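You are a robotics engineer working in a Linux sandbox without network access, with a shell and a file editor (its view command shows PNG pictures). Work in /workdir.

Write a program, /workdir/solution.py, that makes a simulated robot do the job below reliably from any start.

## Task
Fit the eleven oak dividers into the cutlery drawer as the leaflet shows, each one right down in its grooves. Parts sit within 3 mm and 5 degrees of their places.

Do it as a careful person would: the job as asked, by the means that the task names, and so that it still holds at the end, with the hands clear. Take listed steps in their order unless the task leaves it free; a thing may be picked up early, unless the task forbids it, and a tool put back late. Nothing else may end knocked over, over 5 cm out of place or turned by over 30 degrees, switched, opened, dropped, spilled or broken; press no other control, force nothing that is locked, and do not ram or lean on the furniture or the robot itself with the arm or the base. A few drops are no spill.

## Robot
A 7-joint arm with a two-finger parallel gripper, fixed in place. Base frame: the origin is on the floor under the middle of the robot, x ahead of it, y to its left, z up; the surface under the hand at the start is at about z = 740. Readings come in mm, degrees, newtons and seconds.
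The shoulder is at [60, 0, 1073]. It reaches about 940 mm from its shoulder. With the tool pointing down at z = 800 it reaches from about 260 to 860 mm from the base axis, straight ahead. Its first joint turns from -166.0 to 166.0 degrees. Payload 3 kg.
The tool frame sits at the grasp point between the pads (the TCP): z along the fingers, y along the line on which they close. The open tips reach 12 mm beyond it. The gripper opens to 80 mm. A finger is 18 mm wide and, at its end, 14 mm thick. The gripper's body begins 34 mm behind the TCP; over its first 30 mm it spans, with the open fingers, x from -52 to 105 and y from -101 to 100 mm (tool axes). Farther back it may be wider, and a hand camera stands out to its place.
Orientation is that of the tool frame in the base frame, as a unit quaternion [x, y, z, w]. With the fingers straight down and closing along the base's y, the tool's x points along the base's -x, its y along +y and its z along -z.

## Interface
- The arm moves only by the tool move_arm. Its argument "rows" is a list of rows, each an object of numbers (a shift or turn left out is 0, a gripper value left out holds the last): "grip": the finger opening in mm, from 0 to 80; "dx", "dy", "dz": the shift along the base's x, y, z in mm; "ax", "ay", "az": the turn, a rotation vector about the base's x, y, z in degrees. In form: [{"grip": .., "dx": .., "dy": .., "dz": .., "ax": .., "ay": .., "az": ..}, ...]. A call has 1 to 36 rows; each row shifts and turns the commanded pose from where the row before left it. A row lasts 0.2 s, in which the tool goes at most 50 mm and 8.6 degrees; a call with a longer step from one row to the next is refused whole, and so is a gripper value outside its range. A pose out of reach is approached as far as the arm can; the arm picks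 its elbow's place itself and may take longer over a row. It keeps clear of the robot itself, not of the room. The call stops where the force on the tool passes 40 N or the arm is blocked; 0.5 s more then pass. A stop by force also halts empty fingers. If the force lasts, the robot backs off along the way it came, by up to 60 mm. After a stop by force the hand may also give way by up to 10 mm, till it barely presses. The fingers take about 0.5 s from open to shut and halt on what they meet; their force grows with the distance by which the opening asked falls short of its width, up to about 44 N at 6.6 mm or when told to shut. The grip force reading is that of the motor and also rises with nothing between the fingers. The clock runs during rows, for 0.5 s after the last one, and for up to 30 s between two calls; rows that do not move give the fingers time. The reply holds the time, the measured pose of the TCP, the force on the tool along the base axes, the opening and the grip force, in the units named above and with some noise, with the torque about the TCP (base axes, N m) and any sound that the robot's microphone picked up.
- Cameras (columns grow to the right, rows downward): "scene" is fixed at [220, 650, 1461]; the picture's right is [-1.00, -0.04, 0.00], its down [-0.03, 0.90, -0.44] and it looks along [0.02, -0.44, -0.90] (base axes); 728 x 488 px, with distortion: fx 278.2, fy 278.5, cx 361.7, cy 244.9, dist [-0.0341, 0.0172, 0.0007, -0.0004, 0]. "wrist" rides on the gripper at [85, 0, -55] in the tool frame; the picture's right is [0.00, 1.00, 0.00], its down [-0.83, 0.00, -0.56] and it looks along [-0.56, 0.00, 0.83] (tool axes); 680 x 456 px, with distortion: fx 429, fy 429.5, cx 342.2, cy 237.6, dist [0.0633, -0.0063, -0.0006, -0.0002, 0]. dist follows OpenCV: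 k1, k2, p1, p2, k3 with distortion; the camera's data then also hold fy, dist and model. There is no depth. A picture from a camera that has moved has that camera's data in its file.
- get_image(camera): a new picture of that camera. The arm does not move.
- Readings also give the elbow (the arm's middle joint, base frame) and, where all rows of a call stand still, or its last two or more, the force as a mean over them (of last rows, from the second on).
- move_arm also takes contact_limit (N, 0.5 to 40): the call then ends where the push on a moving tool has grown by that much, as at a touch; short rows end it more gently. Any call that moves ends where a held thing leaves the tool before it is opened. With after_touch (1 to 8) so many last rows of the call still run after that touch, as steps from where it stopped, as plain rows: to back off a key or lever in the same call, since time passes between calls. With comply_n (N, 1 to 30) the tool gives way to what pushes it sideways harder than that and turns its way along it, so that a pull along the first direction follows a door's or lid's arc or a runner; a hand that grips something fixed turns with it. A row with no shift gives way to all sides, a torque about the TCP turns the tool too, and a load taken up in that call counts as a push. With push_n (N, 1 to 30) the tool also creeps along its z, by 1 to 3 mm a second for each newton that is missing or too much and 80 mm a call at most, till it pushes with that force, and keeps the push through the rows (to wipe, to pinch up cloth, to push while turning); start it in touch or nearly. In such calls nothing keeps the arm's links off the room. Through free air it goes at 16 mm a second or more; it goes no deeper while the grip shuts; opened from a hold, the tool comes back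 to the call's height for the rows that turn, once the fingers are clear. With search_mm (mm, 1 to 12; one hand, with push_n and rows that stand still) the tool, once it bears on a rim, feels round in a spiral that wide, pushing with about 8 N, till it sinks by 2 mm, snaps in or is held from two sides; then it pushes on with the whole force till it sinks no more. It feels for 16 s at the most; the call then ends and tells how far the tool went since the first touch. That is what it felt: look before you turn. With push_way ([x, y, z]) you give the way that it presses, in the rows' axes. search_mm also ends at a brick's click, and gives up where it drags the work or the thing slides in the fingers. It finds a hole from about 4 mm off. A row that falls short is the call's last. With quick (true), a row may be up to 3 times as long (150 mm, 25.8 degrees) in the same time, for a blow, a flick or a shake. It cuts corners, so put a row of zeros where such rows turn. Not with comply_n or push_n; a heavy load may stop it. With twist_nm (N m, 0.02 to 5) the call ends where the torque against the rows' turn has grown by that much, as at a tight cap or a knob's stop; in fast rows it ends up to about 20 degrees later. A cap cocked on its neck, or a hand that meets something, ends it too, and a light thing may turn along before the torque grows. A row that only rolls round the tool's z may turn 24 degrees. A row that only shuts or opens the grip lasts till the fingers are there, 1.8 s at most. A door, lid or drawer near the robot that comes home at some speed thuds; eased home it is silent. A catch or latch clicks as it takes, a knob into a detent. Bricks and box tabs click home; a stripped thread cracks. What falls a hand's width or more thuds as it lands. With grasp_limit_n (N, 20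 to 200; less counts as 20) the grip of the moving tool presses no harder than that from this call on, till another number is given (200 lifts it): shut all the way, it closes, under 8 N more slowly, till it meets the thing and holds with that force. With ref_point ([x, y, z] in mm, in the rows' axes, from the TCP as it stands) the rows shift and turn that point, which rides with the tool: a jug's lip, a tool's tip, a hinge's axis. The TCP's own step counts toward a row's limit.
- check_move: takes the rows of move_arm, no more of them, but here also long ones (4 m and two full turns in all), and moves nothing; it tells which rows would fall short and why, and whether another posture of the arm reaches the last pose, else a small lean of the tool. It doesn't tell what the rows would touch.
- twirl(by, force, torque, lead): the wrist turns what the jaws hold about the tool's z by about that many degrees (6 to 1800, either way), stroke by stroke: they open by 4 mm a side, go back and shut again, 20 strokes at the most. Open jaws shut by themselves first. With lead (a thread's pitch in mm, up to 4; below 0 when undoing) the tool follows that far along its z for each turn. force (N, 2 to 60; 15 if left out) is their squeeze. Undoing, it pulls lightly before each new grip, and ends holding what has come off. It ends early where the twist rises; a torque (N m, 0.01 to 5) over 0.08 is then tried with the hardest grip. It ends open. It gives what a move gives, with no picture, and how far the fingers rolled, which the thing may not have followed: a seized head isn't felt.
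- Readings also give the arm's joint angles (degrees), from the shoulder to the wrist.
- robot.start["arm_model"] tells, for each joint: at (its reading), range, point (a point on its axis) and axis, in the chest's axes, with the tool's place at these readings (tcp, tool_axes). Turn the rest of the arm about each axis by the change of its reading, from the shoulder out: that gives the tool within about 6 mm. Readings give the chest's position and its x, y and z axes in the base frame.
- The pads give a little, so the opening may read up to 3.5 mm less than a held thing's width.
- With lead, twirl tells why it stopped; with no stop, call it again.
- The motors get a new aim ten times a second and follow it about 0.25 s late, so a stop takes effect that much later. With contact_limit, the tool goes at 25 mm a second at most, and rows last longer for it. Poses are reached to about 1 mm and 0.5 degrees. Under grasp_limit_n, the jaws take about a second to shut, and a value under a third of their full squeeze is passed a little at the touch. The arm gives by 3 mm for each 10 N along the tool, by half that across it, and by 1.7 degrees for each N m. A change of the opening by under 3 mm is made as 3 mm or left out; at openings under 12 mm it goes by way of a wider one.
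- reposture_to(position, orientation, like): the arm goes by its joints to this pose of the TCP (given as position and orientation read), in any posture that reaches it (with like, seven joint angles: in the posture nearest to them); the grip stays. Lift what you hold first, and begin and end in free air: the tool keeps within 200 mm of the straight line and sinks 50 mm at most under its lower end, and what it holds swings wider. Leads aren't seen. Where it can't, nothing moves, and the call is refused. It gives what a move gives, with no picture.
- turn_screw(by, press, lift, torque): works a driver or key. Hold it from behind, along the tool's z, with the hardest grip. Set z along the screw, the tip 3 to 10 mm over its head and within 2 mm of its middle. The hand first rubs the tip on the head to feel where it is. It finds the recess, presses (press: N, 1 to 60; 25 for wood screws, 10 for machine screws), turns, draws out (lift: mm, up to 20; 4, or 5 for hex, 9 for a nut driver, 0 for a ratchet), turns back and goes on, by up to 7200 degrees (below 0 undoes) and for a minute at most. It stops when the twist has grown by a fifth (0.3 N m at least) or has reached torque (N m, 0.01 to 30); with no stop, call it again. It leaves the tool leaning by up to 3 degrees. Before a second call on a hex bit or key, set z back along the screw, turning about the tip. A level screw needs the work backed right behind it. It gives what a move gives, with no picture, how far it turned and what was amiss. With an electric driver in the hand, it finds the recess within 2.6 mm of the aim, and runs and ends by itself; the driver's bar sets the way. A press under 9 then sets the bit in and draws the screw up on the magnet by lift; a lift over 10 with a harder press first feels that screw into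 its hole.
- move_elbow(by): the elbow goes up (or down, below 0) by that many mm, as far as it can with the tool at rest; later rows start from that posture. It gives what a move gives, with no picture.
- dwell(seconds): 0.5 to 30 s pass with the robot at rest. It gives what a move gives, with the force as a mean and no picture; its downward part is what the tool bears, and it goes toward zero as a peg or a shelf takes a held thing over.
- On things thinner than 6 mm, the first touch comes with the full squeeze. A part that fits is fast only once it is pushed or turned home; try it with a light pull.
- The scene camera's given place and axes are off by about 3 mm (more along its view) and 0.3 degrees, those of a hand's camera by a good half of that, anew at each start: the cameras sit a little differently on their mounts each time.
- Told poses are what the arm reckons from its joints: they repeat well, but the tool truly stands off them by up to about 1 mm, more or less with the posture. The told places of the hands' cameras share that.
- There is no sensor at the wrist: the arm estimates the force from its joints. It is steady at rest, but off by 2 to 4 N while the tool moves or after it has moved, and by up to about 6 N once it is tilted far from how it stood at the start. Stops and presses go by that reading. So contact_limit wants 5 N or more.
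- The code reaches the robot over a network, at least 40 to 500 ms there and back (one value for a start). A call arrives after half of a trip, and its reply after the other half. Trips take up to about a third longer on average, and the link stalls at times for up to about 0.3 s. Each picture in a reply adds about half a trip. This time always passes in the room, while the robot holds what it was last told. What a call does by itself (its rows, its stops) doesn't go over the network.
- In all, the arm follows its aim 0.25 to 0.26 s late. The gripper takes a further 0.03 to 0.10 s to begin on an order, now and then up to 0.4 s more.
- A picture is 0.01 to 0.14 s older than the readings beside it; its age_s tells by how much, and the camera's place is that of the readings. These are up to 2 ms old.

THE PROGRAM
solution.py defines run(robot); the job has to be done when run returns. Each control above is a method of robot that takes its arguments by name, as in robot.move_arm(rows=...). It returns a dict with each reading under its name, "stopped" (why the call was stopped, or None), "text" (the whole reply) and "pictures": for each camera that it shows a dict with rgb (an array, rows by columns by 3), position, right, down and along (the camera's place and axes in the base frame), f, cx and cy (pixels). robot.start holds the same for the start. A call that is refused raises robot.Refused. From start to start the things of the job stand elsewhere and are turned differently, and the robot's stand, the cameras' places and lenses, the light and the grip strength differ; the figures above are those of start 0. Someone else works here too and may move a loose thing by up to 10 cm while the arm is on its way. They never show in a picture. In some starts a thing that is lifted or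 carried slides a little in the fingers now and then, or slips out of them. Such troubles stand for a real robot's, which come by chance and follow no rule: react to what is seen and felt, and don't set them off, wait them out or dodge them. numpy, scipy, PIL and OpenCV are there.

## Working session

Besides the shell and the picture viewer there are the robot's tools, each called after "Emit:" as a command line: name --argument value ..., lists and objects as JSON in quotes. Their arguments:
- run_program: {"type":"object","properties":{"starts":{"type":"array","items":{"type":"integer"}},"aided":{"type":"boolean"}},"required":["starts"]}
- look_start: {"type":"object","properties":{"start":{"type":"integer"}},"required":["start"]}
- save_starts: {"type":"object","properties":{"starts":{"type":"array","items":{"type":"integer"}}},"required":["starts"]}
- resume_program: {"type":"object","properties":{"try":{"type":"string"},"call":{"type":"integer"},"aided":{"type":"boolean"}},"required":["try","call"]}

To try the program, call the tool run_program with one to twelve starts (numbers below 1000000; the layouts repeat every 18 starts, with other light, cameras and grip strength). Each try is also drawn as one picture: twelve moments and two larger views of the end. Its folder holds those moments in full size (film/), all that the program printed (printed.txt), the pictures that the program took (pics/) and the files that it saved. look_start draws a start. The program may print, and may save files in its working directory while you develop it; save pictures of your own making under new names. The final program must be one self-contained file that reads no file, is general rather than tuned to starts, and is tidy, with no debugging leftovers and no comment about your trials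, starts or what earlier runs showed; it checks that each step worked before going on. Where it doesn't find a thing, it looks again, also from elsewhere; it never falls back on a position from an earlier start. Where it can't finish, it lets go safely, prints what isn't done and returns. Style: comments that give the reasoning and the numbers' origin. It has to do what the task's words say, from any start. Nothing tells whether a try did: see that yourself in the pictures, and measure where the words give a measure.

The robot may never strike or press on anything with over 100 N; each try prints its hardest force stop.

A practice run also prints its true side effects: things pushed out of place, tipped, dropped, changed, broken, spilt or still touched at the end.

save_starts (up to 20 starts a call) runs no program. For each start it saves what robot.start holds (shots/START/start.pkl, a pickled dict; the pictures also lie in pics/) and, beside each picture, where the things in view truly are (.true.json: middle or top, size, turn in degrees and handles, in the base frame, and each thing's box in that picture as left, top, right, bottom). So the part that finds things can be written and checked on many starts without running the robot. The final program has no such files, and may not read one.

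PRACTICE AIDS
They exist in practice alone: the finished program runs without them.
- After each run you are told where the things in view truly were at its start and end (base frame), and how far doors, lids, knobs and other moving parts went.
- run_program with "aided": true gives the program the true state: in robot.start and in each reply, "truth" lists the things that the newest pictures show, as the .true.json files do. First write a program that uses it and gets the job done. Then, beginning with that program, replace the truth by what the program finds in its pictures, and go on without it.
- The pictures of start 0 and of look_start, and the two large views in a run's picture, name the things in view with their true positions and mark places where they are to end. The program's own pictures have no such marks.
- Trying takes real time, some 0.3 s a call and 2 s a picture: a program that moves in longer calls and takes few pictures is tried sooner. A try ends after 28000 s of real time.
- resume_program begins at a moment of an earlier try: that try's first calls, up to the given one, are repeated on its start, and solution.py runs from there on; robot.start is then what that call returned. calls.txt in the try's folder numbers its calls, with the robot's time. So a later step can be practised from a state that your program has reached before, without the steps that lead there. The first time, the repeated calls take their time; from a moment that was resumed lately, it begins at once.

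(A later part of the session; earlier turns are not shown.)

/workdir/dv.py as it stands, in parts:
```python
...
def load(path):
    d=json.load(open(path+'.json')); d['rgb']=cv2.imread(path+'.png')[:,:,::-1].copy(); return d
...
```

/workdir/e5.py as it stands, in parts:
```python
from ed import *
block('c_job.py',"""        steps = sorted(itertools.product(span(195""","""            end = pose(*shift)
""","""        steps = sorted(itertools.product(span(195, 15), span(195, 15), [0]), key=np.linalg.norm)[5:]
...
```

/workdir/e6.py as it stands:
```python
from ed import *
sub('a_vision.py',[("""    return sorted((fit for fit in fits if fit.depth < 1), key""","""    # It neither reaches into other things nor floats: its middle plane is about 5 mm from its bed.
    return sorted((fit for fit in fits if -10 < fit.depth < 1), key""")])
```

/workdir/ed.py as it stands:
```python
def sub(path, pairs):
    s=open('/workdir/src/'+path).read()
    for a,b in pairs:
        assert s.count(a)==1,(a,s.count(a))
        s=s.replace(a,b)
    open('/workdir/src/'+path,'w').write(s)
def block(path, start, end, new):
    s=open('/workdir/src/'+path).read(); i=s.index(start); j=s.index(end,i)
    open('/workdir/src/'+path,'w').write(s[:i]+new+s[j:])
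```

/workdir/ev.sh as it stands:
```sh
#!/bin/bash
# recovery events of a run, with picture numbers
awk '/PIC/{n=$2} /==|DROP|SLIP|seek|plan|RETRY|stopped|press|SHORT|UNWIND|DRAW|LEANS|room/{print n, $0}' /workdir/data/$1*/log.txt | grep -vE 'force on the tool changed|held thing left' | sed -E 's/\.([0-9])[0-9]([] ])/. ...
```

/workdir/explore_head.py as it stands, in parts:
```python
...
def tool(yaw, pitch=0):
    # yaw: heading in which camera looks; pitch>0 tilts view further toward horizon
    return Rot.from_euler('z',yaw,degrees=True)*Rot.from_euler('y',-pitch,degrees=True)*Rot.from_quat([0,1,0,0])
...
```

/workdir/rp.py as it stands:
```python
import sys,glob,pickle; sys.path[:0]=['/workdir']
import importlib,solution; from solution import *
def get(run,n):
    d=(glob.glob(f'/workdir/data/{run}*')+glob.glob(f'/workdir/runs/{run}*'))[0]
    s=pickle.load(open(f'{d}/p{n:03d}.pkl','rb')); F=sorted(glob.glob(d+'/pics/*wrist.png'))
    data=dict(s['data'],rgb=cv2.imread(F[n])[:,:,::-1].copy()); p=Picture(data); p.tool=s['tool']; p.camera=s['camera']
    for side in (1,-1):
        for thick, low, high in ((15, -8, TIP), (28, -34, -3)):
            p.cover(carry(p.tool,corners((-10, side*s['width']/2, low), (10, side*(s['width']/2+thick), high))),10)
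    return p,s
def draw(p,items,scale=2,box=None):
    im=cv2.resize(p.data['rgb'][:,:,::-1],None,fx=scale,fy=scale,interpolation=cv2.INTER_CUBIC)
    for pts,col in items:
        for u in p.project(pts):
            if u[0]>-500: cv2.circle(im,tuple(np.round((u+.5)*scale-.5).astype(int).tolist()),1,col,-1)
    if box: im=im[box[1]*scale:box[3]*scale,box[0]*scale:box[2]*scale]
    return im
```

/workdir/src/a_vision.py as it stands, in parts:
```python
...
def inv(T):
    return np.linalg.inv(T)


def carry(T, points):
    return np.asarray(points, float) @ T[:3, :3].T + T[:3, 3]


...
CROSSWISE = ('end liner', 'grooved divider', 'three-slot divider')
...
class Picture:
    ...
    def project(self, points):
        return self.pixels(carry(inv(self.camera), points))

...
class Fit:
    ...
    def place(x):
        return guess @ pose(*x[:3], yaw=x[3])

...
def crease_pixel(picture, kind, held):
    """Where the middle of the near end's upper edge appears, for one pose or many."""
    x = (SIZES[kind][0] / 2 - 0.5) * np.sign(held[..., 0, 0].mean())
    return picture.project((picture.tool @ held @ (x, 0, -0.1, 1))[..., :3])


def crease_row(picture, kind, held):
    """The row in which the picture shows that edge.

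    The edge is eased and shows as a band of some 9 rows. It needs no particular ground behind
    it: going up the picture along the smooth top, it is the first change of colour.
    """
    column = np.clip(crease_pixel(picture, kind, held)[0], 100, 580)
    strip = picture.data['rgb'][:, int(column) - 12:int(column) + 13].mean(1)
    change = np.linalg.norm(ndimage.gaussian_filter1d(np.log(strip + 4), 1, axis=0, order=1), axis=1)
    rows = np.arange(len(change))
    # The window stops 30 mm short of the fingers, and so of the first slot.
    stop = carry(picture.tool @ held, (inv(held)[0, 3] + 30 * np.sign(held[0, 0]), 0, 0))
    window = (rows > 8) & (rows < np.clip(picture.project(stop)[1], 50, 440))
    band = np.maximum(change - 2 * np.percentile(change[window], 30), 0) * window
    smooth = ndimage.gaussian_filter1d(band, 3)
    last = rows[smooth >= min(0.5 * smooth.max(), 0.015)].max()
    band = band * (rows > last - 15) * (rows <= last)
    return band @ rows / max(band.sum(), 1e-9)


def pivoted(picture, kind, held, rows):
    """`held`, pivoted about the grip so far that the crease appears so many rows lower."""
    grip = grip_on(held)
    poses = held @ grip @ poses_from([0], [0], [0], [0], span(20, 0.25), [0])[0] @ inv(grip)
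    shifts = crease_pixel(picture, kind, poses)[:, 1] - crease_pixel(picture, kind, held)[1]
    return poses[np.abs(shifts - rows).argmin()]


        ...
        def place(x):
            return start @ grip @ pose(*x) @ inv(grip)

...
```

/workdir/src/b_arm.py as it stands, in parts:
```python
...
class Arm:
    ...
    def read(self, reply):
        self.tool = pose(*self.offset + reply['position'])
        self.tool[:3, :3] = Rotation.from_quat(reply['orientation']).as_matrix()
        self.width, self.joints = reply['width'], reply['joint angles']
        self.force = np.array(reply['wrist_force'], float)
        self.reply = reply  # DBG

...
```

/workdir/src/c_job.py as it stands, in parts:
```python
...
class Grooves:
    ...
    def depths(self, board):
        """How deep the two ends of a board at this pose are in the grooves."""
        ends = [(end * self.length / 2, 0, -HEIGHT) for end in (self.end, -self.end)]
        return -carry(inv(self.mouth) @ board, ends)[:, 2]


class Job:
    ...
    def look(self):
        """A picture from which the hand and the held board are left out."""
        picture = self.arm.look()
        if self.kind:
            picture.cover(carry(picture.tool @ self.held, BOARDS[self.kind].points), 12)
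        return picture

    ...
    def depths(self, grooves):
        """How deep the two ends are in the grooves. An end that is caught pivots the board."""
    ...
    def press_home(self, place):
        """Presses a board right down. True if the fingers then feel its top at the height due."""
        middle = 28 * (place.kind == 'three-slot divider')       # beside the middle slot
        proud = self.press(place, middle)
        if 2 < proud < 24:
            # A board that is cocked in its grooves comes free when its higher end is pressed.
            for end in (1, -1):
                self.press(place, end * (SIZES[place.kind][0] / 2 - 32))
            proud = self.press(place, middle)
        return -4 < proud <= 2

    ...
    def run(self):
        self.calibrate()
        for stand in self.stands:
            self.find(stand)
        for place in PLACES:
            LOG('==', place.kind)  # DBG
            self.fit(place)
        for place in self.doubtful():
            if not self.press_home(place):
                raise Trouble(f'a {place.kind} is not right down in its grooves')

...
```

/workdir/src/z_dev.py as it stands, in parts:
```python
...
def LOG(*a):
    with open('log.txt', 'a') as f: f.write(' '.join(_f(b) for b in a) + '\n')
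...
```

```bash
cd /workdir && grep -n -iE "stop|40" data/028_start114/calls.txt | head -5; head -5 data/028_start114/calls.txt; grep -E "stopped" data/028_start114/log.txt | grep -v "changed by as much" | cut -c1-250; grep -E "  grip" data/028_start114/log.txt | awk '{printf "%s/%s/%s ", $2,$3,$8}' ; echo; awk '/PIC/{n=$2} n>=13&&n<=24' data/028_start116/log.txt | grep -E " at |held|kept|RETRY|depths|crease|follow|prior" | cut -c1-170
```

```text
40:40 86.2 s move_arm
140:140 263.4 s get_image
183:183 340.7 s move_arm
218:218 400.8 s move_arm
219:219 401.9 s move_arm
1 2.4 s move_arm
2 2.5 s get_image
3 5.7 s move_arm
4 5.8 s get_image
5 9.1 s move_arm
20.00/19.90/-1.50] 0/11.50/-0.40] 20.00/19.60/-0.90] 0/11.50/0.30] 15/14.70/-0.10] 0/0.00/-1.40] 20.00/19.90/-1.20] 0/11.50/1.70] 20.00/19.60/1.30] 0/0.00/-1.90] 20.00/19.90/-1.50] 0/11.50/0.20] 20.00/19.60/2.30] 0/0.00/-2.50] 20.00/19.90/-1.80] 0/9.40/1.70] 20.00/19.60/0.60] 0/0.00/-3.20] 20.00/19.90/-1.40] 0/9.40/0.00] 20.00/19.60/0.20] 0/0.00/-2.70] 20.00/19.90/-2.20] 0/9.40/-0.30] 20.00/20.60/-0.30] 0/0.00/-2.00] 20.00/19.90/-0.50] 0/9.40/0.30] 20.00/20.60/0.30] 0/0.00/-1.60] 20.00/19.90/-1.20] 0/9.40/1.00] 20.00/20.60/-0.10] 0/0.00/-2.60] 20.00/19.90/-1.60] 0/9.40/0.20] 20.00/19.60/-1.00] 0/0.00/-2.40] 20.00/19.90/-0.40] 0/9.40/1.60] 20.00/19.60/0.80] 0/0.00/-2.10] 20.00/19.90/0.30] 0/9.40/0.40] 20.00/19.60/1.20] 0/0.00/-1.30] 
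 follow drawer [0.50 -0.54 0.08 0.03] err [0.08 0.07 0.10 0.02] sup 0.90 (0.91 185) (0.89 236)
   kept 169 171 moved 170 171 [0.14 0.64 0.19 0.16 0.10 -0.14]
  held [0.14 0.64 0.19 0.16 0.10 -0.14] sup (0.99 74) (1.00 7) (1.00 90)
   at above along -0.99 across [-0.86 -1.78] depth [-3.76 -8.36] F [-0.65 -1.33 0.00] M [0.19 0.31 0.03]
   at 0 along -0.76 across [-1.28 -1.68] depth [3.24 -0.72] F [0.42 -0.43 1.40] M [0.07 0.30 0.06]
   at 1 along -0.06 across [-1.09 -1.66] depth [3.73 -1.20] F [-4.11 -0.37 1.40] M [0.06 0.23 -0.03]
   at 2 along 0.79 across [-1.55 -0.23] depth [2.87 5.40] F [-4.10 -0.23 3.30] M [0.05 0.11 0.02]
   at 3 along 0.90 across [1.11 2.24] depth [3.36 7.12] F [-0.34 -4.24 -0.60] M [-0.08 0.26 -0.15]
   at 4 along 0.66 across [2.06 1.91] depth [5.38 7.93] F [-2.03 -3.65 0.60] M [-0.04 0.28 0.05]
   at 5 along 0.61 across [1.34 1.18] depth [13.89 14.95] F [-0.10 -1.91 0.60] M [0.16 0.07 0.18]
   crease 71.33
   depths [-1.30 46.32]
 RETRY
 follow drawer [-0.09 0.12 0.13 -0.04] err [0.09 0.10 0.10 0.03] sup 0.92 (0.87 233) (0.96 262)
   kept 40 146 moved 169 171 [0.06 0.02 -0.29 -0.82 -12.22 -0.02]
  held [0.06 0.02 -0.29 -0.82 -12.22 -0.02] sup (0.97 74) (1.00 7) (1.00 90)
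   at above along -1.24 across [-1.06 -3.31] depth [-3.52 -9.04] F [0.11 -1.84 -0.80] M [0.26 0.08 -0.03]
   at 0 along -1.13 across [-1.74 -3.81] depth [3.19 -1.36] F [-1.00 -0.69 0.20] M [0.02 0.30 -0.08]
   at 1 along -0.20 across [-0.90 -3.99] depth [3.69 -3.38] F [-5.66 0.08 0.90] M [0.22 0.24 -0.23]
   at 2 along 0.44 across [-1.24 -0.90] depth [3.22 4.09] F [-4.89 -0.42 4.00] M [0.11 0.14 -0.11]
   at 3 along 0.35 across [0.95 1.43] depth [3.68 5.28] F [-2.66 -3.14 1.70] M [0.09 0.05 -0.07]
   at 4 along 0.61 across [1.92 1.46] depth [4.87 7.03] F [-2.29 -2.09 0.70] M [-0.31 0.08 -0.05]
   at 5 along 0.55 across [1.49 1.42] depth [14.20 13.73] F [-0.59 -1.97 0.70] M [0.11 0.21 0.15]
   crease 67.77
   depths [-0.17 44.21]
 RETRY
 follow drawer [0.35 0.07 0.18 -0.04] err [0.09 0.10 0.10 0.03] sup 0.93 (0.90 231) (0.96 259)
   kept 38 148 moved 168 171 [0.08 -0.01 -0.27 -0.02 -11.63 -0.03]
  held [0.08 -0.01 -0.27 -0.02 -11.63 -0.03] sup (0.96 74) (1.00 7) (1.00 90)
   at above along -1.15 across [-0.35 -2.32] depth [-3.84 -9.79] F [0.97 -1.43 0.20] M [0.25 -0.09 0.09]
   at 0 along -1.28 across [-1.27 -2.70] depth [3.16 -2.15] F [-0.81 -1.90 0.50] M [0.25 0.15 0.10]
   at 1 along 0.05 across [-1.67 -3.12] depth [3.14 -3.12] F [-4.69 -1.77 0.90] M [0.19 0.15 0.03]
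   at 2 along 0.68 across [-2.13 -0.97] depth [2.42 4.92] F [-4.33 -1.14 2.30] M [-0.03 -0.19 0.10]
   at 3 along 0.76 across [0.86 1.45] depth [3.39 5.95] F [-1.70 -4.71 0.30] M [-0.04 0.01 -0.06]
   at 4 along 0.49 across [1.94 1.33] depth [4.44 6.83] F [-0.12 -3.18 -0.50] M [-0.15 0.02 -0.02]
   at 5 along 0.06 across [1.80 1.17] depth [13.89 14.63] F [-0.14 0.00 0.00] M [0.28 -0.05 0.12]
   crease 67.91
   depths [-0.35 45.29]
 RETRY
 follow drawer [0.03 0.08 0.16 -0.00] err [0.08 0.10 0.10 0.03] sup 0.95 (0.92 233) (0.98 261)
   kept 42 148 moved 169 171 [0.11 0.00 -0.29 0.02 -11.99 0.00]
  held [0.11 0.00 -0.29 0.02 -11.99 0.00] sup (0.97 74) (1.00 7) (1.00 90)
   at above along -0.92 across [-0.78 -2.98] depth [-4.40 -10.30] F [0.84 -0.86 -1.20] M [0.00 0.00 0.01]
   at 0 along -0.89 across [-1.43 -3.45] depth [3.52 -1.42] F [0.15 0.56 2.10] M [0.05 0.22 0.03]
   at 1 along -0.22 across [-1.83 -3.67] depth [3.80 -2.45] F [-4.66 0.35 2.40] M [0.07 0.21 0.00]
   at 2 along 0.46 across [-2.02 -1.59] depth [3.01 3.73] F [-3.25 0.19 3.80] M [0.10 0.00 0.12]
   at 3 along 0.57 across [0.62 1.47] depth [3.57 5.62] F [-0.76 -3.67 1.50] M [-0.04 0.08 0.06]
   at 4 along 0.05 across [1.77 1.17] depth [5.10 7.06] F [0.44 -3.33 0.80] M [-0.19 0.02 0.08]
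   at 5 along 0.06 across [1.27 0.66] depth [14.44 14.50] F [0.28 -0.43 0.80] M [-0.03 0.10 0.14]
   crease 4.70
   depths [13.16 17.88]
   at down along 0.59 across [0.69 0.58] depth [13.76 15.21] F [0.69 -1.00 0.30] M [0.06 0.02 -0.10]
```

```bash
cd /workdir && awk '/PIC/{n=$2} n>=17&&n<=20' data/028_start113/log.txt | grep -E " at |held|RETRY|depths|crease" | cut -c1-150 | head -12;  awk '/PIC/{n=$2} n>=57&&n<=59' data/028_start111/log.txt | grep -E " at |held|RETRY|depths|crease" | cut -c1-150 | head -12
cat > probe.py <<'EOF'

_where=Job.where
def _w(self,g,label):
    _where(self,g,label); p=self.arm.look(); c=crease_row(p,self.kind,self.held)
    LOG('      true', c-self.crease, g.depths(self.arm.tool@pivoted(p,self.kind,self.held,c-self.crease)))
Job.where=_w
EOF
python mkresume.py 'for i in range(3):
    g=job.hover(place); LOG("ENTER",job.enter(g)); arm.move(raised(arm.aim, job.drawer.pose[2,3]+75),step=6)' 028_start116:14 probe.py
```

```text
  held [0.13 0.56 0.49 -0.41 0.28 -0.14] sup (1.00 71) (1.00 7) (1.00 90)
   at above along -1.78 across [-0.83 -3.01] depth [-3.69 -10.15] F [-0.39 -1.05 -0.90] M [-0.08 -0.01 0.07]
   at 0 along -1.96 across [-1.55 -3.48] depth [3.67 -3.69] F [-0.81 -1.18 0.40] M [-0.02 -0.16 0.07]
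   at 1 along -0.68 across [-1.60 -3.01] depth [2.78 -3.95] F [-5.85 0.67 0.60] M [-0.15 -0.13 0.01]
   at 2 along 1.68 across [-1.95 -1.66] depth [0.29 2.88] F [1.19 -0.53 5.10] M [0.00 -0.29 -0.10]
   at 3 along 1.79 across [0.13 0.87] depth [0.70 4.85] F [0.83 -3.07 3.50] M [-0.19 -0.07 -0.01]
   at 4 along 1.67 across [1.23 0.92] depth [4.14 7.28] F [0.00 -2.19 1.70] M [-0.05 -0.01 -0.01]
   at 5 along 0.56 across [0.81 0.48] depth [7.33 8.01] F [4.66 2.05 11.20] M [-0.07 -0.03 0.02]
   crease 33.52
   depths [-0.45 25.06]
 RETRY
  held [0.77 0.66 0.09 -0.43 0.37 0.03] sup (0.96 68) (1.00 5) (1.00 90)
   at above along -0.74 across [-0.81 -2.93] depth [-4.05 -9.14] F [0.21 -1.19 -0.30] M [0.12 -0.04 0.06]
   at 0 along -1.18 across [-2.16 -4.84] depth [3.32 -2.42] F [0.78 0.02 -1.60] M [0.14 -0.00 0.04]
   at 1 along 0.76 across [-2.45 -4.69] depth [3.20 -2.47] F [-0.21 -1.88 -0.50] M [0.28 -0.13 0.02]
   at 2 along 1.22 across [-2.12 -0.27] depth [2.63 5.56] F [-0.17 -0.38 0.70] M [0.04 -0.17 0.09]
   at 3 along 1.34 across [1.96 2.26] depth [2.72 5.27] F [0.16 -1.40 -1.00] M [-0.09 -0.11 -0.10]
   at 4 along 0.16 across [1.50 1.18] depth [4.12 6.94] F [-2.57 -3.58 0.60] M [0.09 0.17 -0.04]
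   at 5 along -2.96 across [0.54 0.21] depth [11.98 12.64] F [-10.90 1.85 4.80] M [0.18 -0.07 -0.21]
   crease 46.75
   depths [2.42 34.73]
 RETRY
028_start116 call 39
```

Emit:
resume_program --try "028_start116" --call 39

```text
start 116: the program ran to its end; ended at 210 s after 63 calls; force stops 0; side effects: cd liner2 is still touched; picture: runs/029_start116/film.png
truly, at the start (base frame, mm): drawer carcass middle [392.0, 411.0, 792.0], turned -46.0 degrees; end liner middle [81.0, 702.0, 771.0], turned 59.0 degrees; end liner middle [166.0, 651.0, 771.0], turned 59.0 degrees; grooved divider middle [109.0, 685.0, 771.0], turned 59.0 degrees; three-slot divider middle [53.0, 719.0, 771.0], turned 59.0 degrees; three-slot divider middle [138.0, 668.0, 771.0], turned 59.0 degrees; two-slot divider middle [656.0, 252.0, 771.0], turned 49.0 degrees; two-slot divider middle [705.0, 208.0, 771.0], turned 49.0 degrees; two-slot divider middle [755.0, 164.0, 771.0], turned 49.0 degrees; plain divider middle [681.0, 230.0, 771.0], turned 49.0 degrees; plain divider middle [730.0, 186.0, 771.0], turned 49.0 degrees; plain divider middle [780.0, 143.0, 771.0], turned 49.0 degrees
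truly, at the end (base frame, mm): drawer carcass middle [393.0, 411.0, 792.0], turned -46.0 degrees; end liner middle [66.0, 711.0, 771.0], turned 58.0 degrees; end liner middle [265.0, 544.0, 861.0], turned -136.0 degrees; grooved divider middle [93.0, 695.0, 771.0], turned 58.0 degrees; three-slot divider middle [38.0, 729.0, 771.0], turned 58.0 degrees; three-slot divider middle [123.0, 677.0, 771.0], turned 58.0 degrees; two-slot divider middle [656.0, 252.0, 771.0], turned 49.0 degrees; two-slot divider middle [705.0, 208.0, 771.0], turned 49.0 degrees; two-slot divider middle [755.0, 164.0, 771.0], turned 49.0 degrees; plain divider middle [681.0, 230.0, 771.0], turned 49.0 degrees; plain divider middle [730.0, 186.0, 771.0], turned 49.0 degrees; plain divider middle [780.0, 143.0, 771.0], turned 49.0 degrees; slotted stand middle [94.0, 694.0, 749.0], turned -32.0 degrees; leaflet middle [665.0, 664.0, 873.0], turned -59.0 degrees
```

```bash
cd /workdir && cp -r runs/029_* data/; grep -E " at |held|ENTER|true" data/029_*/log.txt | cut -c1-150
```

```text
  held [0.14 0.63 0.19 0.15 0.13 -0.18] sup (0.96 74) (1.00 7) (1.00 90)
   at above along -1.37 across [-0.85 -2.60] depth [-3.82 -9.26] F [0.13 -0.99 0.40] M [0.12 0.14 0.01]
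      true 1.41 [-6.46 -11.19]
   at 0 along -0.84 across [-1.52 -3.26] depth [3.48 -1.96] F [0.34 -0.92 -0.60] M [0.10 0.09 0.05]
      true 2.41 [0.98 -2.75]
   at 1 along -0.05 across [-1.77 -3.96] depth [3.45 -3.56] F [-7.42 0.59 3.10] M [0.20 0.13 -0.11]
      true 2.60 [0.82 -3.31]
   at 2 along 0.89 across [-2.31 -1.03] depth [2.60 3.94] F [-3.31 0.68 2.90] M [0.12 -0.06 0.05]
      true 0.75 [0.47 2.86]
   at 3 along 1.02 across [0.90 1.55] depth [3.34 5.84] F [-1.61 -3.94 1.00] M [0.07 -0.06 -0.05]
      true -0.34 [1.28 3.54]
   at 4 along 1.16 across [2.26 1.87] depth [4.85 7.07] F [-0.12 -3.32 0.00] M [-0.08 0.16 -0.10]
      true 0.31 [4.63 6.78]
   at 5 along 0.82 across [0.86 0.47] depth [13.68 13.68] F [0.13 -0.71 0.20] M [0.16 0.21 0.04]
      true 66.95 [-0.11 44.11]
ENTER False
  held [0.10 0.02 -0.27 -0.75 -11.66 -0.02] sup (0.97 74) (1.00 7) (1.00 90)
   at above along -1.46 across [-0.83 -2.02] depth [-3.38 -9.18] F [-0.37 -1.20 -0.20] M [0.06 0.19 -0.07]
      true 4.75 [-6.68 -7.99]
   at 0 along -0.11 across [-1.46 -2.41] depth [3.37 -1.21] F [-1.07 -0.90 0.60] M [0.07 0.29 -0.03]
      true 6.15 [-0.18 0.32]
   at 1 along -0.27 across [-1.54 -3.01] depth [3.54 -3.01] F [-6.79 0.10 3.10] M [0.07 0.21 -0.14]
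      true 5.93 [-0.11 -1.24]
   at 2 along 0.35 across [-1.99 -0.54] depth [2.99 3.90] F [-4.69 -1.34 3.30] M [0.00 -0.01 -0.09]
      true 6.34 [-0.52 5.76]
   at 3 along 0.67 across [0.75 1.73] depth [3.89 5.43] F [-0.64 -5.08 1.50] M [-0.09 -0.11 -0.18]
      true 4.36 [0.88 6.10]
   at 4 along 0.81 across [1.76 1.12] depth [5.82 7.41] F [-0.21 -4.24 1.00] M [-0.06 0.10 -0.08]
      true 4.65 [4.47 10.78]
   at 5 along 0.58 across [1.24 0.59] depth [14.01 14.28] F [-0.02 -1.13 0.50] M [0.06 -0.03 0.09]
      true 5.37 [12.54 17.27]
ENTER True
  held [0.06 -0.04 -0.08 -0.11 -1.18 -0.03] sup (0.99 74) (1.00 7) (1.00 90)
   at above along -1.06 across [-1.65 -3.22] depth [-3.59 -9.26] F [-0.23 -1.20 0.00] M [0.07 0.06 -0.06]
      true 0.67 [-5.90 -10.43]
   at 0 along -0.97 across [-1.86 -3.32] depth [3.24 -1.87] F [0.55 -1.00 1.50] M [0.09 0.15 -0.10]
      true 0.56 [0.96 -3.06]
   at 1 along 0.04 across [-1.46 -3.03] depth [3.51 -2.16] F [-3.12 -0.37 1.90] M [0.15 -0.02 -0.13]
      true 2.01 [1.01 -3.17]
   at 2 along 0.47 across [-2.16 -0.55] depth [3.10 3.82] F [-5.33 -1.25 4.90] M [-0.09 0.09 0.01]
      true 3.87 [-0.01 4.60]
   at 3 along 0.65 across [0.70 0.92] depth [3.84 4.66] F [-1.07 -4.93 1.70] M [-0.14 -0.09 -0.10]
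      true 2.73 [1.05 4.45]
   at 4 along 0.44 across [1.35 1.11] depth [5.01 6.87] F [-1.49 -4.64 0.20] M [-0.07 0.23 -0.08]
      true 73.49 [-10.46 39.14]
   at 5 along 0.58 across [1.06 0.64] depth [13.76 14.30] F [-0.03 -1.84 0.40] M [0.18 0.08 0.15]
      true 1.35 [13.89 14.94]
ENTER True
```

```bash
cd /workdir && awk '/PIC/{n=$2} /true/{printf "%s:%s ",n,$2}' data/029_start116/log.txt; cat > t8.py <<'EOF'
from rp import *
ims=[]
for run,n in (('029_start116',8),('029_start116',9),('029_start116',26),('029_start116',27)):
    p,s=get(run,n); im=p.data['rgb'][:300,220:470,::-1].copy(); im=np.clip(im*1.6,0,255).astype(np.uint8)
    u=crease_pixel(p,s['kind'],s['held']); r=crease_row(p,s['kind'],s['held']); cv2.line(im,(0,int(r)),(30,int(r)),(0,0,255),1); cv2.line(im,(220,int(u[1])),(250,int(u[1])),(0,255,0),1); ims.append(im); print(n,u,r)
cv2.imwrite('v/p.jpg',cv2.resize(np.hstack(ims),None,fx=1.4,fy=1.4))
EOF
python t8.py
```

```text
3:1.41 4:2.41 5:2.60 6:0.75 7:-0.34 8:0.31 9:66.95 13:4.75 14:6.15 15:5.93 16:6.34 17:4.36 18:4.65 19:5.37 23:0.67 24:0.56 25:2.01 26:3.87 27:2.73 28:73.49 29:1.35 8 [328.11 118.95] 115.82302699651481
9 [328.11 118.95] 182.46572681003335
26 [329.32 118.91] 120.301286461
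27 [329.32 118.91] 119.16070108521018
```

View /workdir/v/p.jpg

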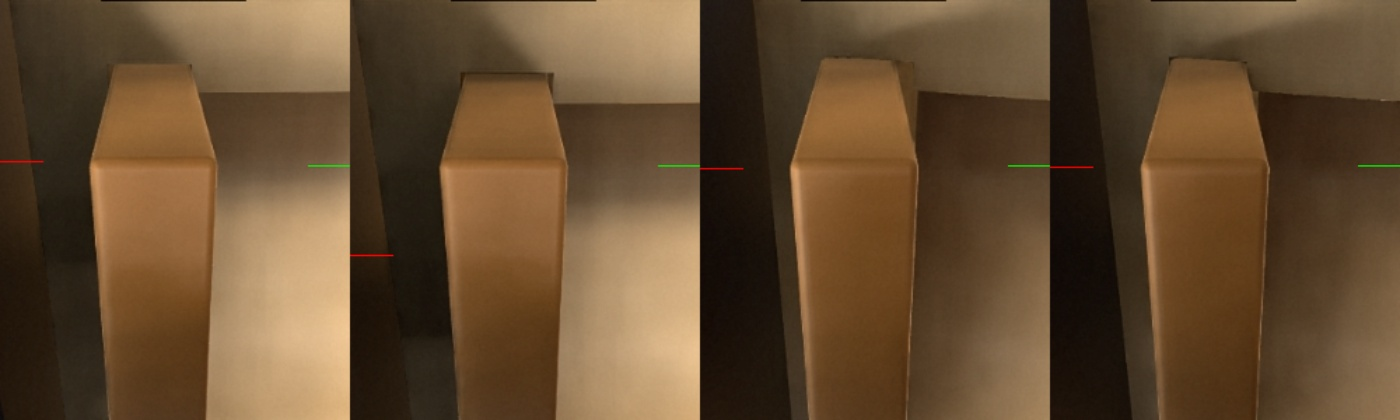

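```bash
cd /workdir && cat > t9.py <<'EOF'
from rp import *
import os,re
def strips():
    out=[]
    for d in sorted(glob.glob('data/0[12]*')):
        F=sorted(glob.glob(d+'/pics/*wrist.png'))
        if not F or not os.path.exists(d+'/p001.pkl'): continue
        L=open(d+'/log.txt').read().split('\n'); n=0
        for i,l in enumerate(L):
            if l.startswith('  PIC'):
                n=int(l.split()[1]); nx=L[i+1] if i+1<len(L) else ''
                if re.match(r'   kept|   crease|      true',nx) and n<len(F):
                    try: p,s=get(d[5:],n)
                    except Exception as e: continue
                    if s['kind'] is None: continue
                    kind,held=s['kind'],s['held']; u=crease_pixel(p,kind,held); c=int(np.clip(u[0],100,580))
                    stop=carry(p.tool@held,(inv(held)[0,3]+30*np.sign(held[0,0]),0,0))
                    out.append(dict(run=d[5:],n=n,tag=nx.split()[0],pred=u[1],old=crease_row(p,kind,held),stop=p.project(stop)[1],img=p.data['rgb'][:,c-60:c+61].copy()))
    return out
S=strips(); pickle.dump(S,open('v/strips.pkl','wb')); print(len(S))
EOF
python t9.py && cat > t10.py <<'EOF'
from rp import *
S=pickle.load(open('v/strips.pkl','rb'))
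def new(s,size=21,thr=0.012):
    strip=s['img'][:,48:73].mean(1)
    slope=ndimage.gaussian_filter1d(np.log(strip+4),1,axis=0,order=1)
    change=np.linalg.norm(slope-ndimage.median_filter(slope,(size,1)),axis=1)
    rows=np.arange(len(change)); window=(rows>8)&(rows<np.clip(s['stop'],50,440))
    band=np.maximum(change-2*np.percentile(change[window],30),0)*window
    smooth=ndimage.gaussian_filter1d(band,3)
    last=rows[smooth>=min(0.5*smooth.max(),thr)].max()
    r=int(s['pred']); s['peak']=smooth[max(r-10,0):r+10].max(); s['rest']=smooth[r+18:].max()
    band=band*(rows>last-15)*(rows<=last)
    return band@rows/max(band.sum(),1e-9)
if __name__=='__main__':
    for size,thr in ((1,0),(15,.008),(21,.015),(21,.01),(21,.007),(21,.005),(31,.008)):
        v=np.array([new(s,size,thr) if size>1 else s['old'] for s in S]); e=v-[s['pred'] for s in S]
        print(size,thr,'off>10:',(abs(e)>10).sum(),'neg',(e<-10).sum(),'med',np.median(e).round(1),'iqr',np.percentile(e,[10,90]).round(1))
    [new(s) for s in S]; ok=[s for s in S if abs(s['old']-s['pred'])<8]
    print(np.percentile([s['peak'] for s in ok],[0,1,5,25,50]).round(4),np.percentile([s['rest'] for s in ok],[50,90,99,100]).round(4))
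    for s in S:
        v=new(s,21,.007)
        if abs(v-s['pred'])>10 or abs(s['old']-s['pred'])>10: print(s['run'],s['n'],s['tag'],round(s['pred']),round(s['old']),round(v),s['peak'].round(4),s['rest'].round(4))
EOF
python t10.py
```

```text
456
1 0 off>10: 30 neg 9 med -1.4 iqr [-4.5  4.3]
15 0.008 off>10: 35 neg 8 med -1.0 iqr [-5.7  4.8]
21 0.015 off>10: 23 neg 9 med -1.4 iqr [-4.7  4. ]
21 0.01 off>10: 27 neg 7 med -1.0 iqr [-4.3  4.5]
21 0.007 off>10: 44 neg 5 med -0.4 iqr [-4.1  7. ]
21 0.005 off>10: 96 neg 3 med 0.5 iqr [ -3.8 123.7]
31 0.008 off>10: 36 neg 5 med -0.6 iqr [-3.9  5.5]
[0.02 0.03 0.04 0.05 0.07] [0.   0.01 0.01 0.01]
014_start15 13 kept 123 138 138 0.0366 0.0481
014_start15 17 kept 131 38 150 0.002 0.0146
014_start15 19 kept 131 38 153 0.0028 0.0112
014_start15 21 kept 131 149 149 0.0018 0.017
014_start3 14 kept 115 125 126 0.0522 0.0183
014_start3 43 kept 126 136 137 0.109 0.0312
015_start10 17 kept 116 131 131 0.0285 0.0604
015_start10 25 kept 116 130 131 0.0181 0.0315
015_start10 26 crease 133 130 238 0.0251 0.008
015_start10 27 crease 133 130 199 0.0417 0.0072
015_start10 36 kept 121 127 315 0.0383 0.0077
015_start10 52 kept 161 169 171 0.0438 0.0133
015_start12 17 kept 120 132 133 0.0392 0.0423
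015_start12 72 kept 125 129 234 0.0818 0.0074
020_start10 4 kept 129 106 106 0.0006 0.007
020_start10 12 crease 129 157 156 0.0013 0.0726
020_start10 40 crease 124 121 247 0.1559 0.0082
020_start10 41 crease 124 122 275 0.1555 0.0074
024_start2 21 kept 135 133 242 0.0992 0.0087
028_start108 45 kept 129 129 252 0.0804 0.0073
028_start109 13 kept 139 131 203 0.0236 0.0094
028_start110 14 kept 128 141 143 0.0285 0.036
028_start110 59 kept 130 149 149 0.0055 0.0714
028_start110 69 kept 127 142 144 0.0497 0.0655
028_start111 59 crease 145 188 190 0.002 0.0702
028_start111 62 crease 198 187 188 0.0876 0.0011
028_start111 63 crease 198 187 188 0.0619 0.0027
028_start112 70 kept 129 138 311 0.0855 0.0159
028_start113 19 crease 147 179 180 0.0008 0.0625
028_start113 56 kept 148 164 164 0.0074 0.0873
028_start114 14 kept 122 123 156 0.0454 0.0105
028_start114 15 crease 126 125 285 0.0509 0.0071
028_start114 29 crease 123 126 317 0.032 0.0096
028_start114 33 kept 125 129 310 0.0536 0.0084
028_start115 17 kept 127 142 143 0.0344 0.0709
028_start115 50 kept 137 149 150 0.099 0.0336
028_start116 15 crease 119 187 117 0.0725 0.0054
028_start116 17 kept 191 113 114 0.0012 0.003
028_start116 18 crease 119 181 117 0.0681 0.0069
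028_start116 20 kept 187 115 115 0.0012 0.0051
028_start116 21 crease 119 183 184 0.075 0.012
028_start116 23 kept 187 112 113 0.002 0.0033
029_start116 9 true 119 182 180 0.0701 0.0077
029_start116 10 crease 119 182 117 0.0695 0.0061
029_start116 12 kept 185 111 113 0.0006 0.0031
029_start116 18 true 118 116 191 0.0718 0.0076
029_start116 19 true 118 117 197 0.0747 0.0071
029_start116 28 true 119 190 190 0.0748 0.0088
029_start116 29 true 119 118 182 0.0783 0.0078
```

```bash
cd /workdir && cat > e7.py <<'EOF'
from ed import *
sub('a_vision.py',[("""    change = np.linalg.norm(ndimage.gaussian_filter1d(np.log(strip + 4), 1, axis=0, order=1), axis=1)
""","""    slope = ndimage.gaussian_filter1d(np.log(strip + 4), 1, axis=0, order=1)
    change = np.linalg.norm(slope - ndimage.median_filter(slope, (21, 1)), axis=1)
"""),
("""it: going up the picture along the smooth top, it is the first change of colour.
""","""it: going up the picture along the smooth top, it is the first sharp change of colour. The
    edge of a shadow is spread over 20 rows or more and is filtered out.
""")])
sub('c_job.py',[("""        middle = 28 * (place.kind == 'three-slot divider')       # beside the middle slot
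""","""        middle = 28 * (place.kind in CROSSWISE)      # beside the middle slot and what goes into it
"""),
("f'a {place.kind} is not right down","f'one {place.kind} is not right down")])
EOF
python e7.py; grep -ho "stopped in.*" data/028_start114/log.txt | sed -E 's/[0-9.-]+/N/g' | sort | uniq -c; grep -ho "stopped in.*" data/028_start116/log.txt | sed -E 's/[0-9.-]+/N/g' | sort | uniq -c; cat data/028_start114/printed.txt | head; grep -A3 "^ press" data/028_start114/log.txt | grep -A1 press | grep mv | cut -c1-120 | head -12; grep -c . data/028_start114/calls.txt; grep -cE "^  (mv|grip|PIC)|UNWIND" data/028_start114/log.txt
```

```text
     11 stopped in row N: the force on the tool changed by as much as was asked; the commanded pose now lies on the row's line, as far along as the tool got
     11 stopped in row N: the force on the tool changed by as much as was asked; the commanded pose now lies on the row's line, as far along as the tool got
      1 stopped in row N: the force on the tool passed its limit at N N (the readings are from after the stop); the commanded pose is now the measured one
  mv 6 e [-0.14 0.06 -0.89 -0.27 -0.06 0.19] F [1.00 -0.90 -1.30] M (0.23 0.05 0.14) w 0.00 j (22 11 33 141 7 28 -177) t
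  mv 6 e [-0.19 0.11 -0.84 -0.06 0.29 -0.04] F [-0.60 0.20 -1.80] M (0.08 -0.05 0.23) w 0.00 j (15 17 1 129 -18 30 -14) 
  mv 6 e [0.27 -0.28 -0.67 -0.09 0.21 0.10] F [0.60 -1.50 -2.10] M (0.21 0.03 0.01) w 0.00 j (13 11 17 139 -6 32 -10) t 
  mv 6 e [-0.18 -0.15 0.29 0.19 -0.17 0.08] F [0.90 -0.50 -3.40] M (-0.21 0.26 -0.09) w 0.00 j (7 16 18 130 -9 34 -13) t
  mv 6 e [0.27 0.07 -0.05 0.19 -0.17 -0.02] F [1.20 -0.20 -2.70] M (0.23 0.20 0.00) w 0.00 j (4 19 16 126 -9 36 -19) t 3
  mv 6 e [0.06 0.15 -0.90 0.02 -0.26 0.16] F [1.70 0.00 -1.70] M (0.02 0.29 0.04) w 0.00 j (4 14 17 134 -8 33 -108) t 39
  mv 6 e [-0.33 -0.09 0.36 -0.09 -0.21 0.12] F [-0.70 0.50 -2.00] M (-0.06 0.07 0.12) w 0.00 j (20 7 -1 144 0 30 -116) t
  mv 6 e [-0.21 0.69 -0.28 0.06 -0.15 0.12] F [0.60 -1.10 -2.70] M (0.26 0.05 0.10) w 0.00 j (28 20 -4 123 2 37 -113) t 
  mv 6 e [-0.40 -0.10 -0.03 -0.19 -0.17 0.08] F [0.50 -0.60 -2.00] M (0.05 0.29 0.10) w 0.00 j (60 8 -15 142 4 30 -93) t
  mv 6 e [0.14 -0.18 -0.11 0.19 0.17 -0.10] F [0.10 -1.00 -2.00] M (0.07 0.30 0.03) w 0.00 j (78 0 -34 152 1 27 -91) t 6
  mv 6 e [0.15 -0.29 -0.64 -0.17 0.19 0.07] F [1.30 -1.20 -1.40] M (0.25 0.32 0.07) w 0.00 j (80 19 -34 130 18 36 -103) 
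379
379
```

```bash
cd /workdir && for s in 110 112 115; do ./ev.sh 028_start$s 170 | grep -E "SLIP|seek|plan|LEAN"; done; grep -B2 SLIPPED data/028_*/log.txt | grep mv | sed 's/.*log.txt-//' | cut -c1-170
```

```text
22  SLIPPED [33.4 10.4 125.5 0.0 0.1 89.9]
27  seek 4 (([33.1 -0.0 21.5 -0.3 15.4 90.0] 1463 0.8 -5.74) ..
27  plan 12.0 True [-44.6 0.0 -4.0 0.0 -0.0 0.0] tilt 15.4 rest False
14  SLIPPED [-446.6 3.5 124.7 0.3 -0.1 79.6]
20  seek 4 (([-479.7 -39.9 -10.8 -31.6 0.0 79.4] 874 0.8 -7.07) ..
20  plan 12.0 False [-75.5 0.0 -4.0 0.0 -0.0 0.0] tilt 31.6 rest ([-233.0 -38.0 87.0 0.0 0.0 90.0] 0.00)
26  seek 4 (([-232.8 -38.0 88.0 0.1 0.0 89.6] 765 0.8 -5.89) ..
26  plan 12.0 True [-44.6 0.0 -2.0 0.0 -0.0 0.0] tilt 0.1 rest False
34  SLIPPED [32.9 0.0 29.6 0.0 -0.1 90.0]
38  seek 3 (([34.0 -0.3 -54.8 179.2 0.0 90.0] 1092 0.8 -4.04) ..
44  LEANS three-slot divider 9.15
57  SLIPPED [345.9 21.3 126.7 0.0 0.0 83.8]
63  seek 4 (([344.6 14.9 -10.8 -0.5 0.1 83.7] 743 0.7 -5.40) ..
63  plan 10.0 True [-15.6 0.0 -4.0 0.0 -0.0 0.0] tilt 0.5 rest False
37  SLIPPED [302.4 -82.2 13.0 0.0 -0.0 104.6]
43  seek 4 (([302.8 -86.6 -12.5 -0.5 -0.0 104.6] 822 0.8 -4.38) ..
43  plan 10.0 True [-15.6 0.0 -4.0 0.0 -0.0 0.0] tilt 0.5 rest False
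  mv 4 e [0.21 0.20 -0.68 -0.06 0.10 -0.04] F [-0.30 -0.20 -0.90] M (0.05 -0.04 -0.02) w 0.00 j (28 2 11 140 -1 39 -6) t 210.50 stopped in row 4: the held thing left the 
  mv 5 e [-0.88 0.23 -0.08 0.15 0.29 0.15] F [2.20 1.10 -2.40] M (-0.03 0.38 0.11) w 11.50 j (80 38 14 104 -13 39 68) t 130.00 
  mv 26 e [-393.81 446.52 1.01 0.37 0.12 -10.38] F [0.80 0.20 1.20] M (-0.03 0.23 0.10) w 0.00 j (78 26 16 105 -9 50 65) t 131.30 stopped in row 4: the held thing left th
  mv 3 e [0.39 0.18 0.54 0.11 -0.09 0.09] F [0.90 0.40 0.40] M (0.08 0.28 0.06) w 0.00 j (32 9 11 152 -5 19 3) t 314.40 stopped in row 4: the held thing left the tool; th
  mv 5 e [-0.06 -0.05 -0.48 -0.04 0.11 0.10] F [1.80 1.10 -2.10] M (-0.10 0.29 -0.03) w 9.40 j (24 28 -13 123 12 30 -35) t 558.20 
  mv 24 e [153.10 -68.64 -0.62 0.00 0.04 -96.18] F [1.90 1.10 0.00] M (0.06 0.27 0.05) w 0.00 j (26 14 -16 123 6 44 -31) t 559.60 stopped in row 4: the held thing left th
  mv 5 e [0.33 -0.27 -0.13 -0.00 0.00 0.16] F [1.20 0.20 -2.20] M (0.11 0.32 -0.17) w 0.00 j (42 29 -26 125 24 31 -68) t 351.40 stopped in row 6: the held thing left the 
```

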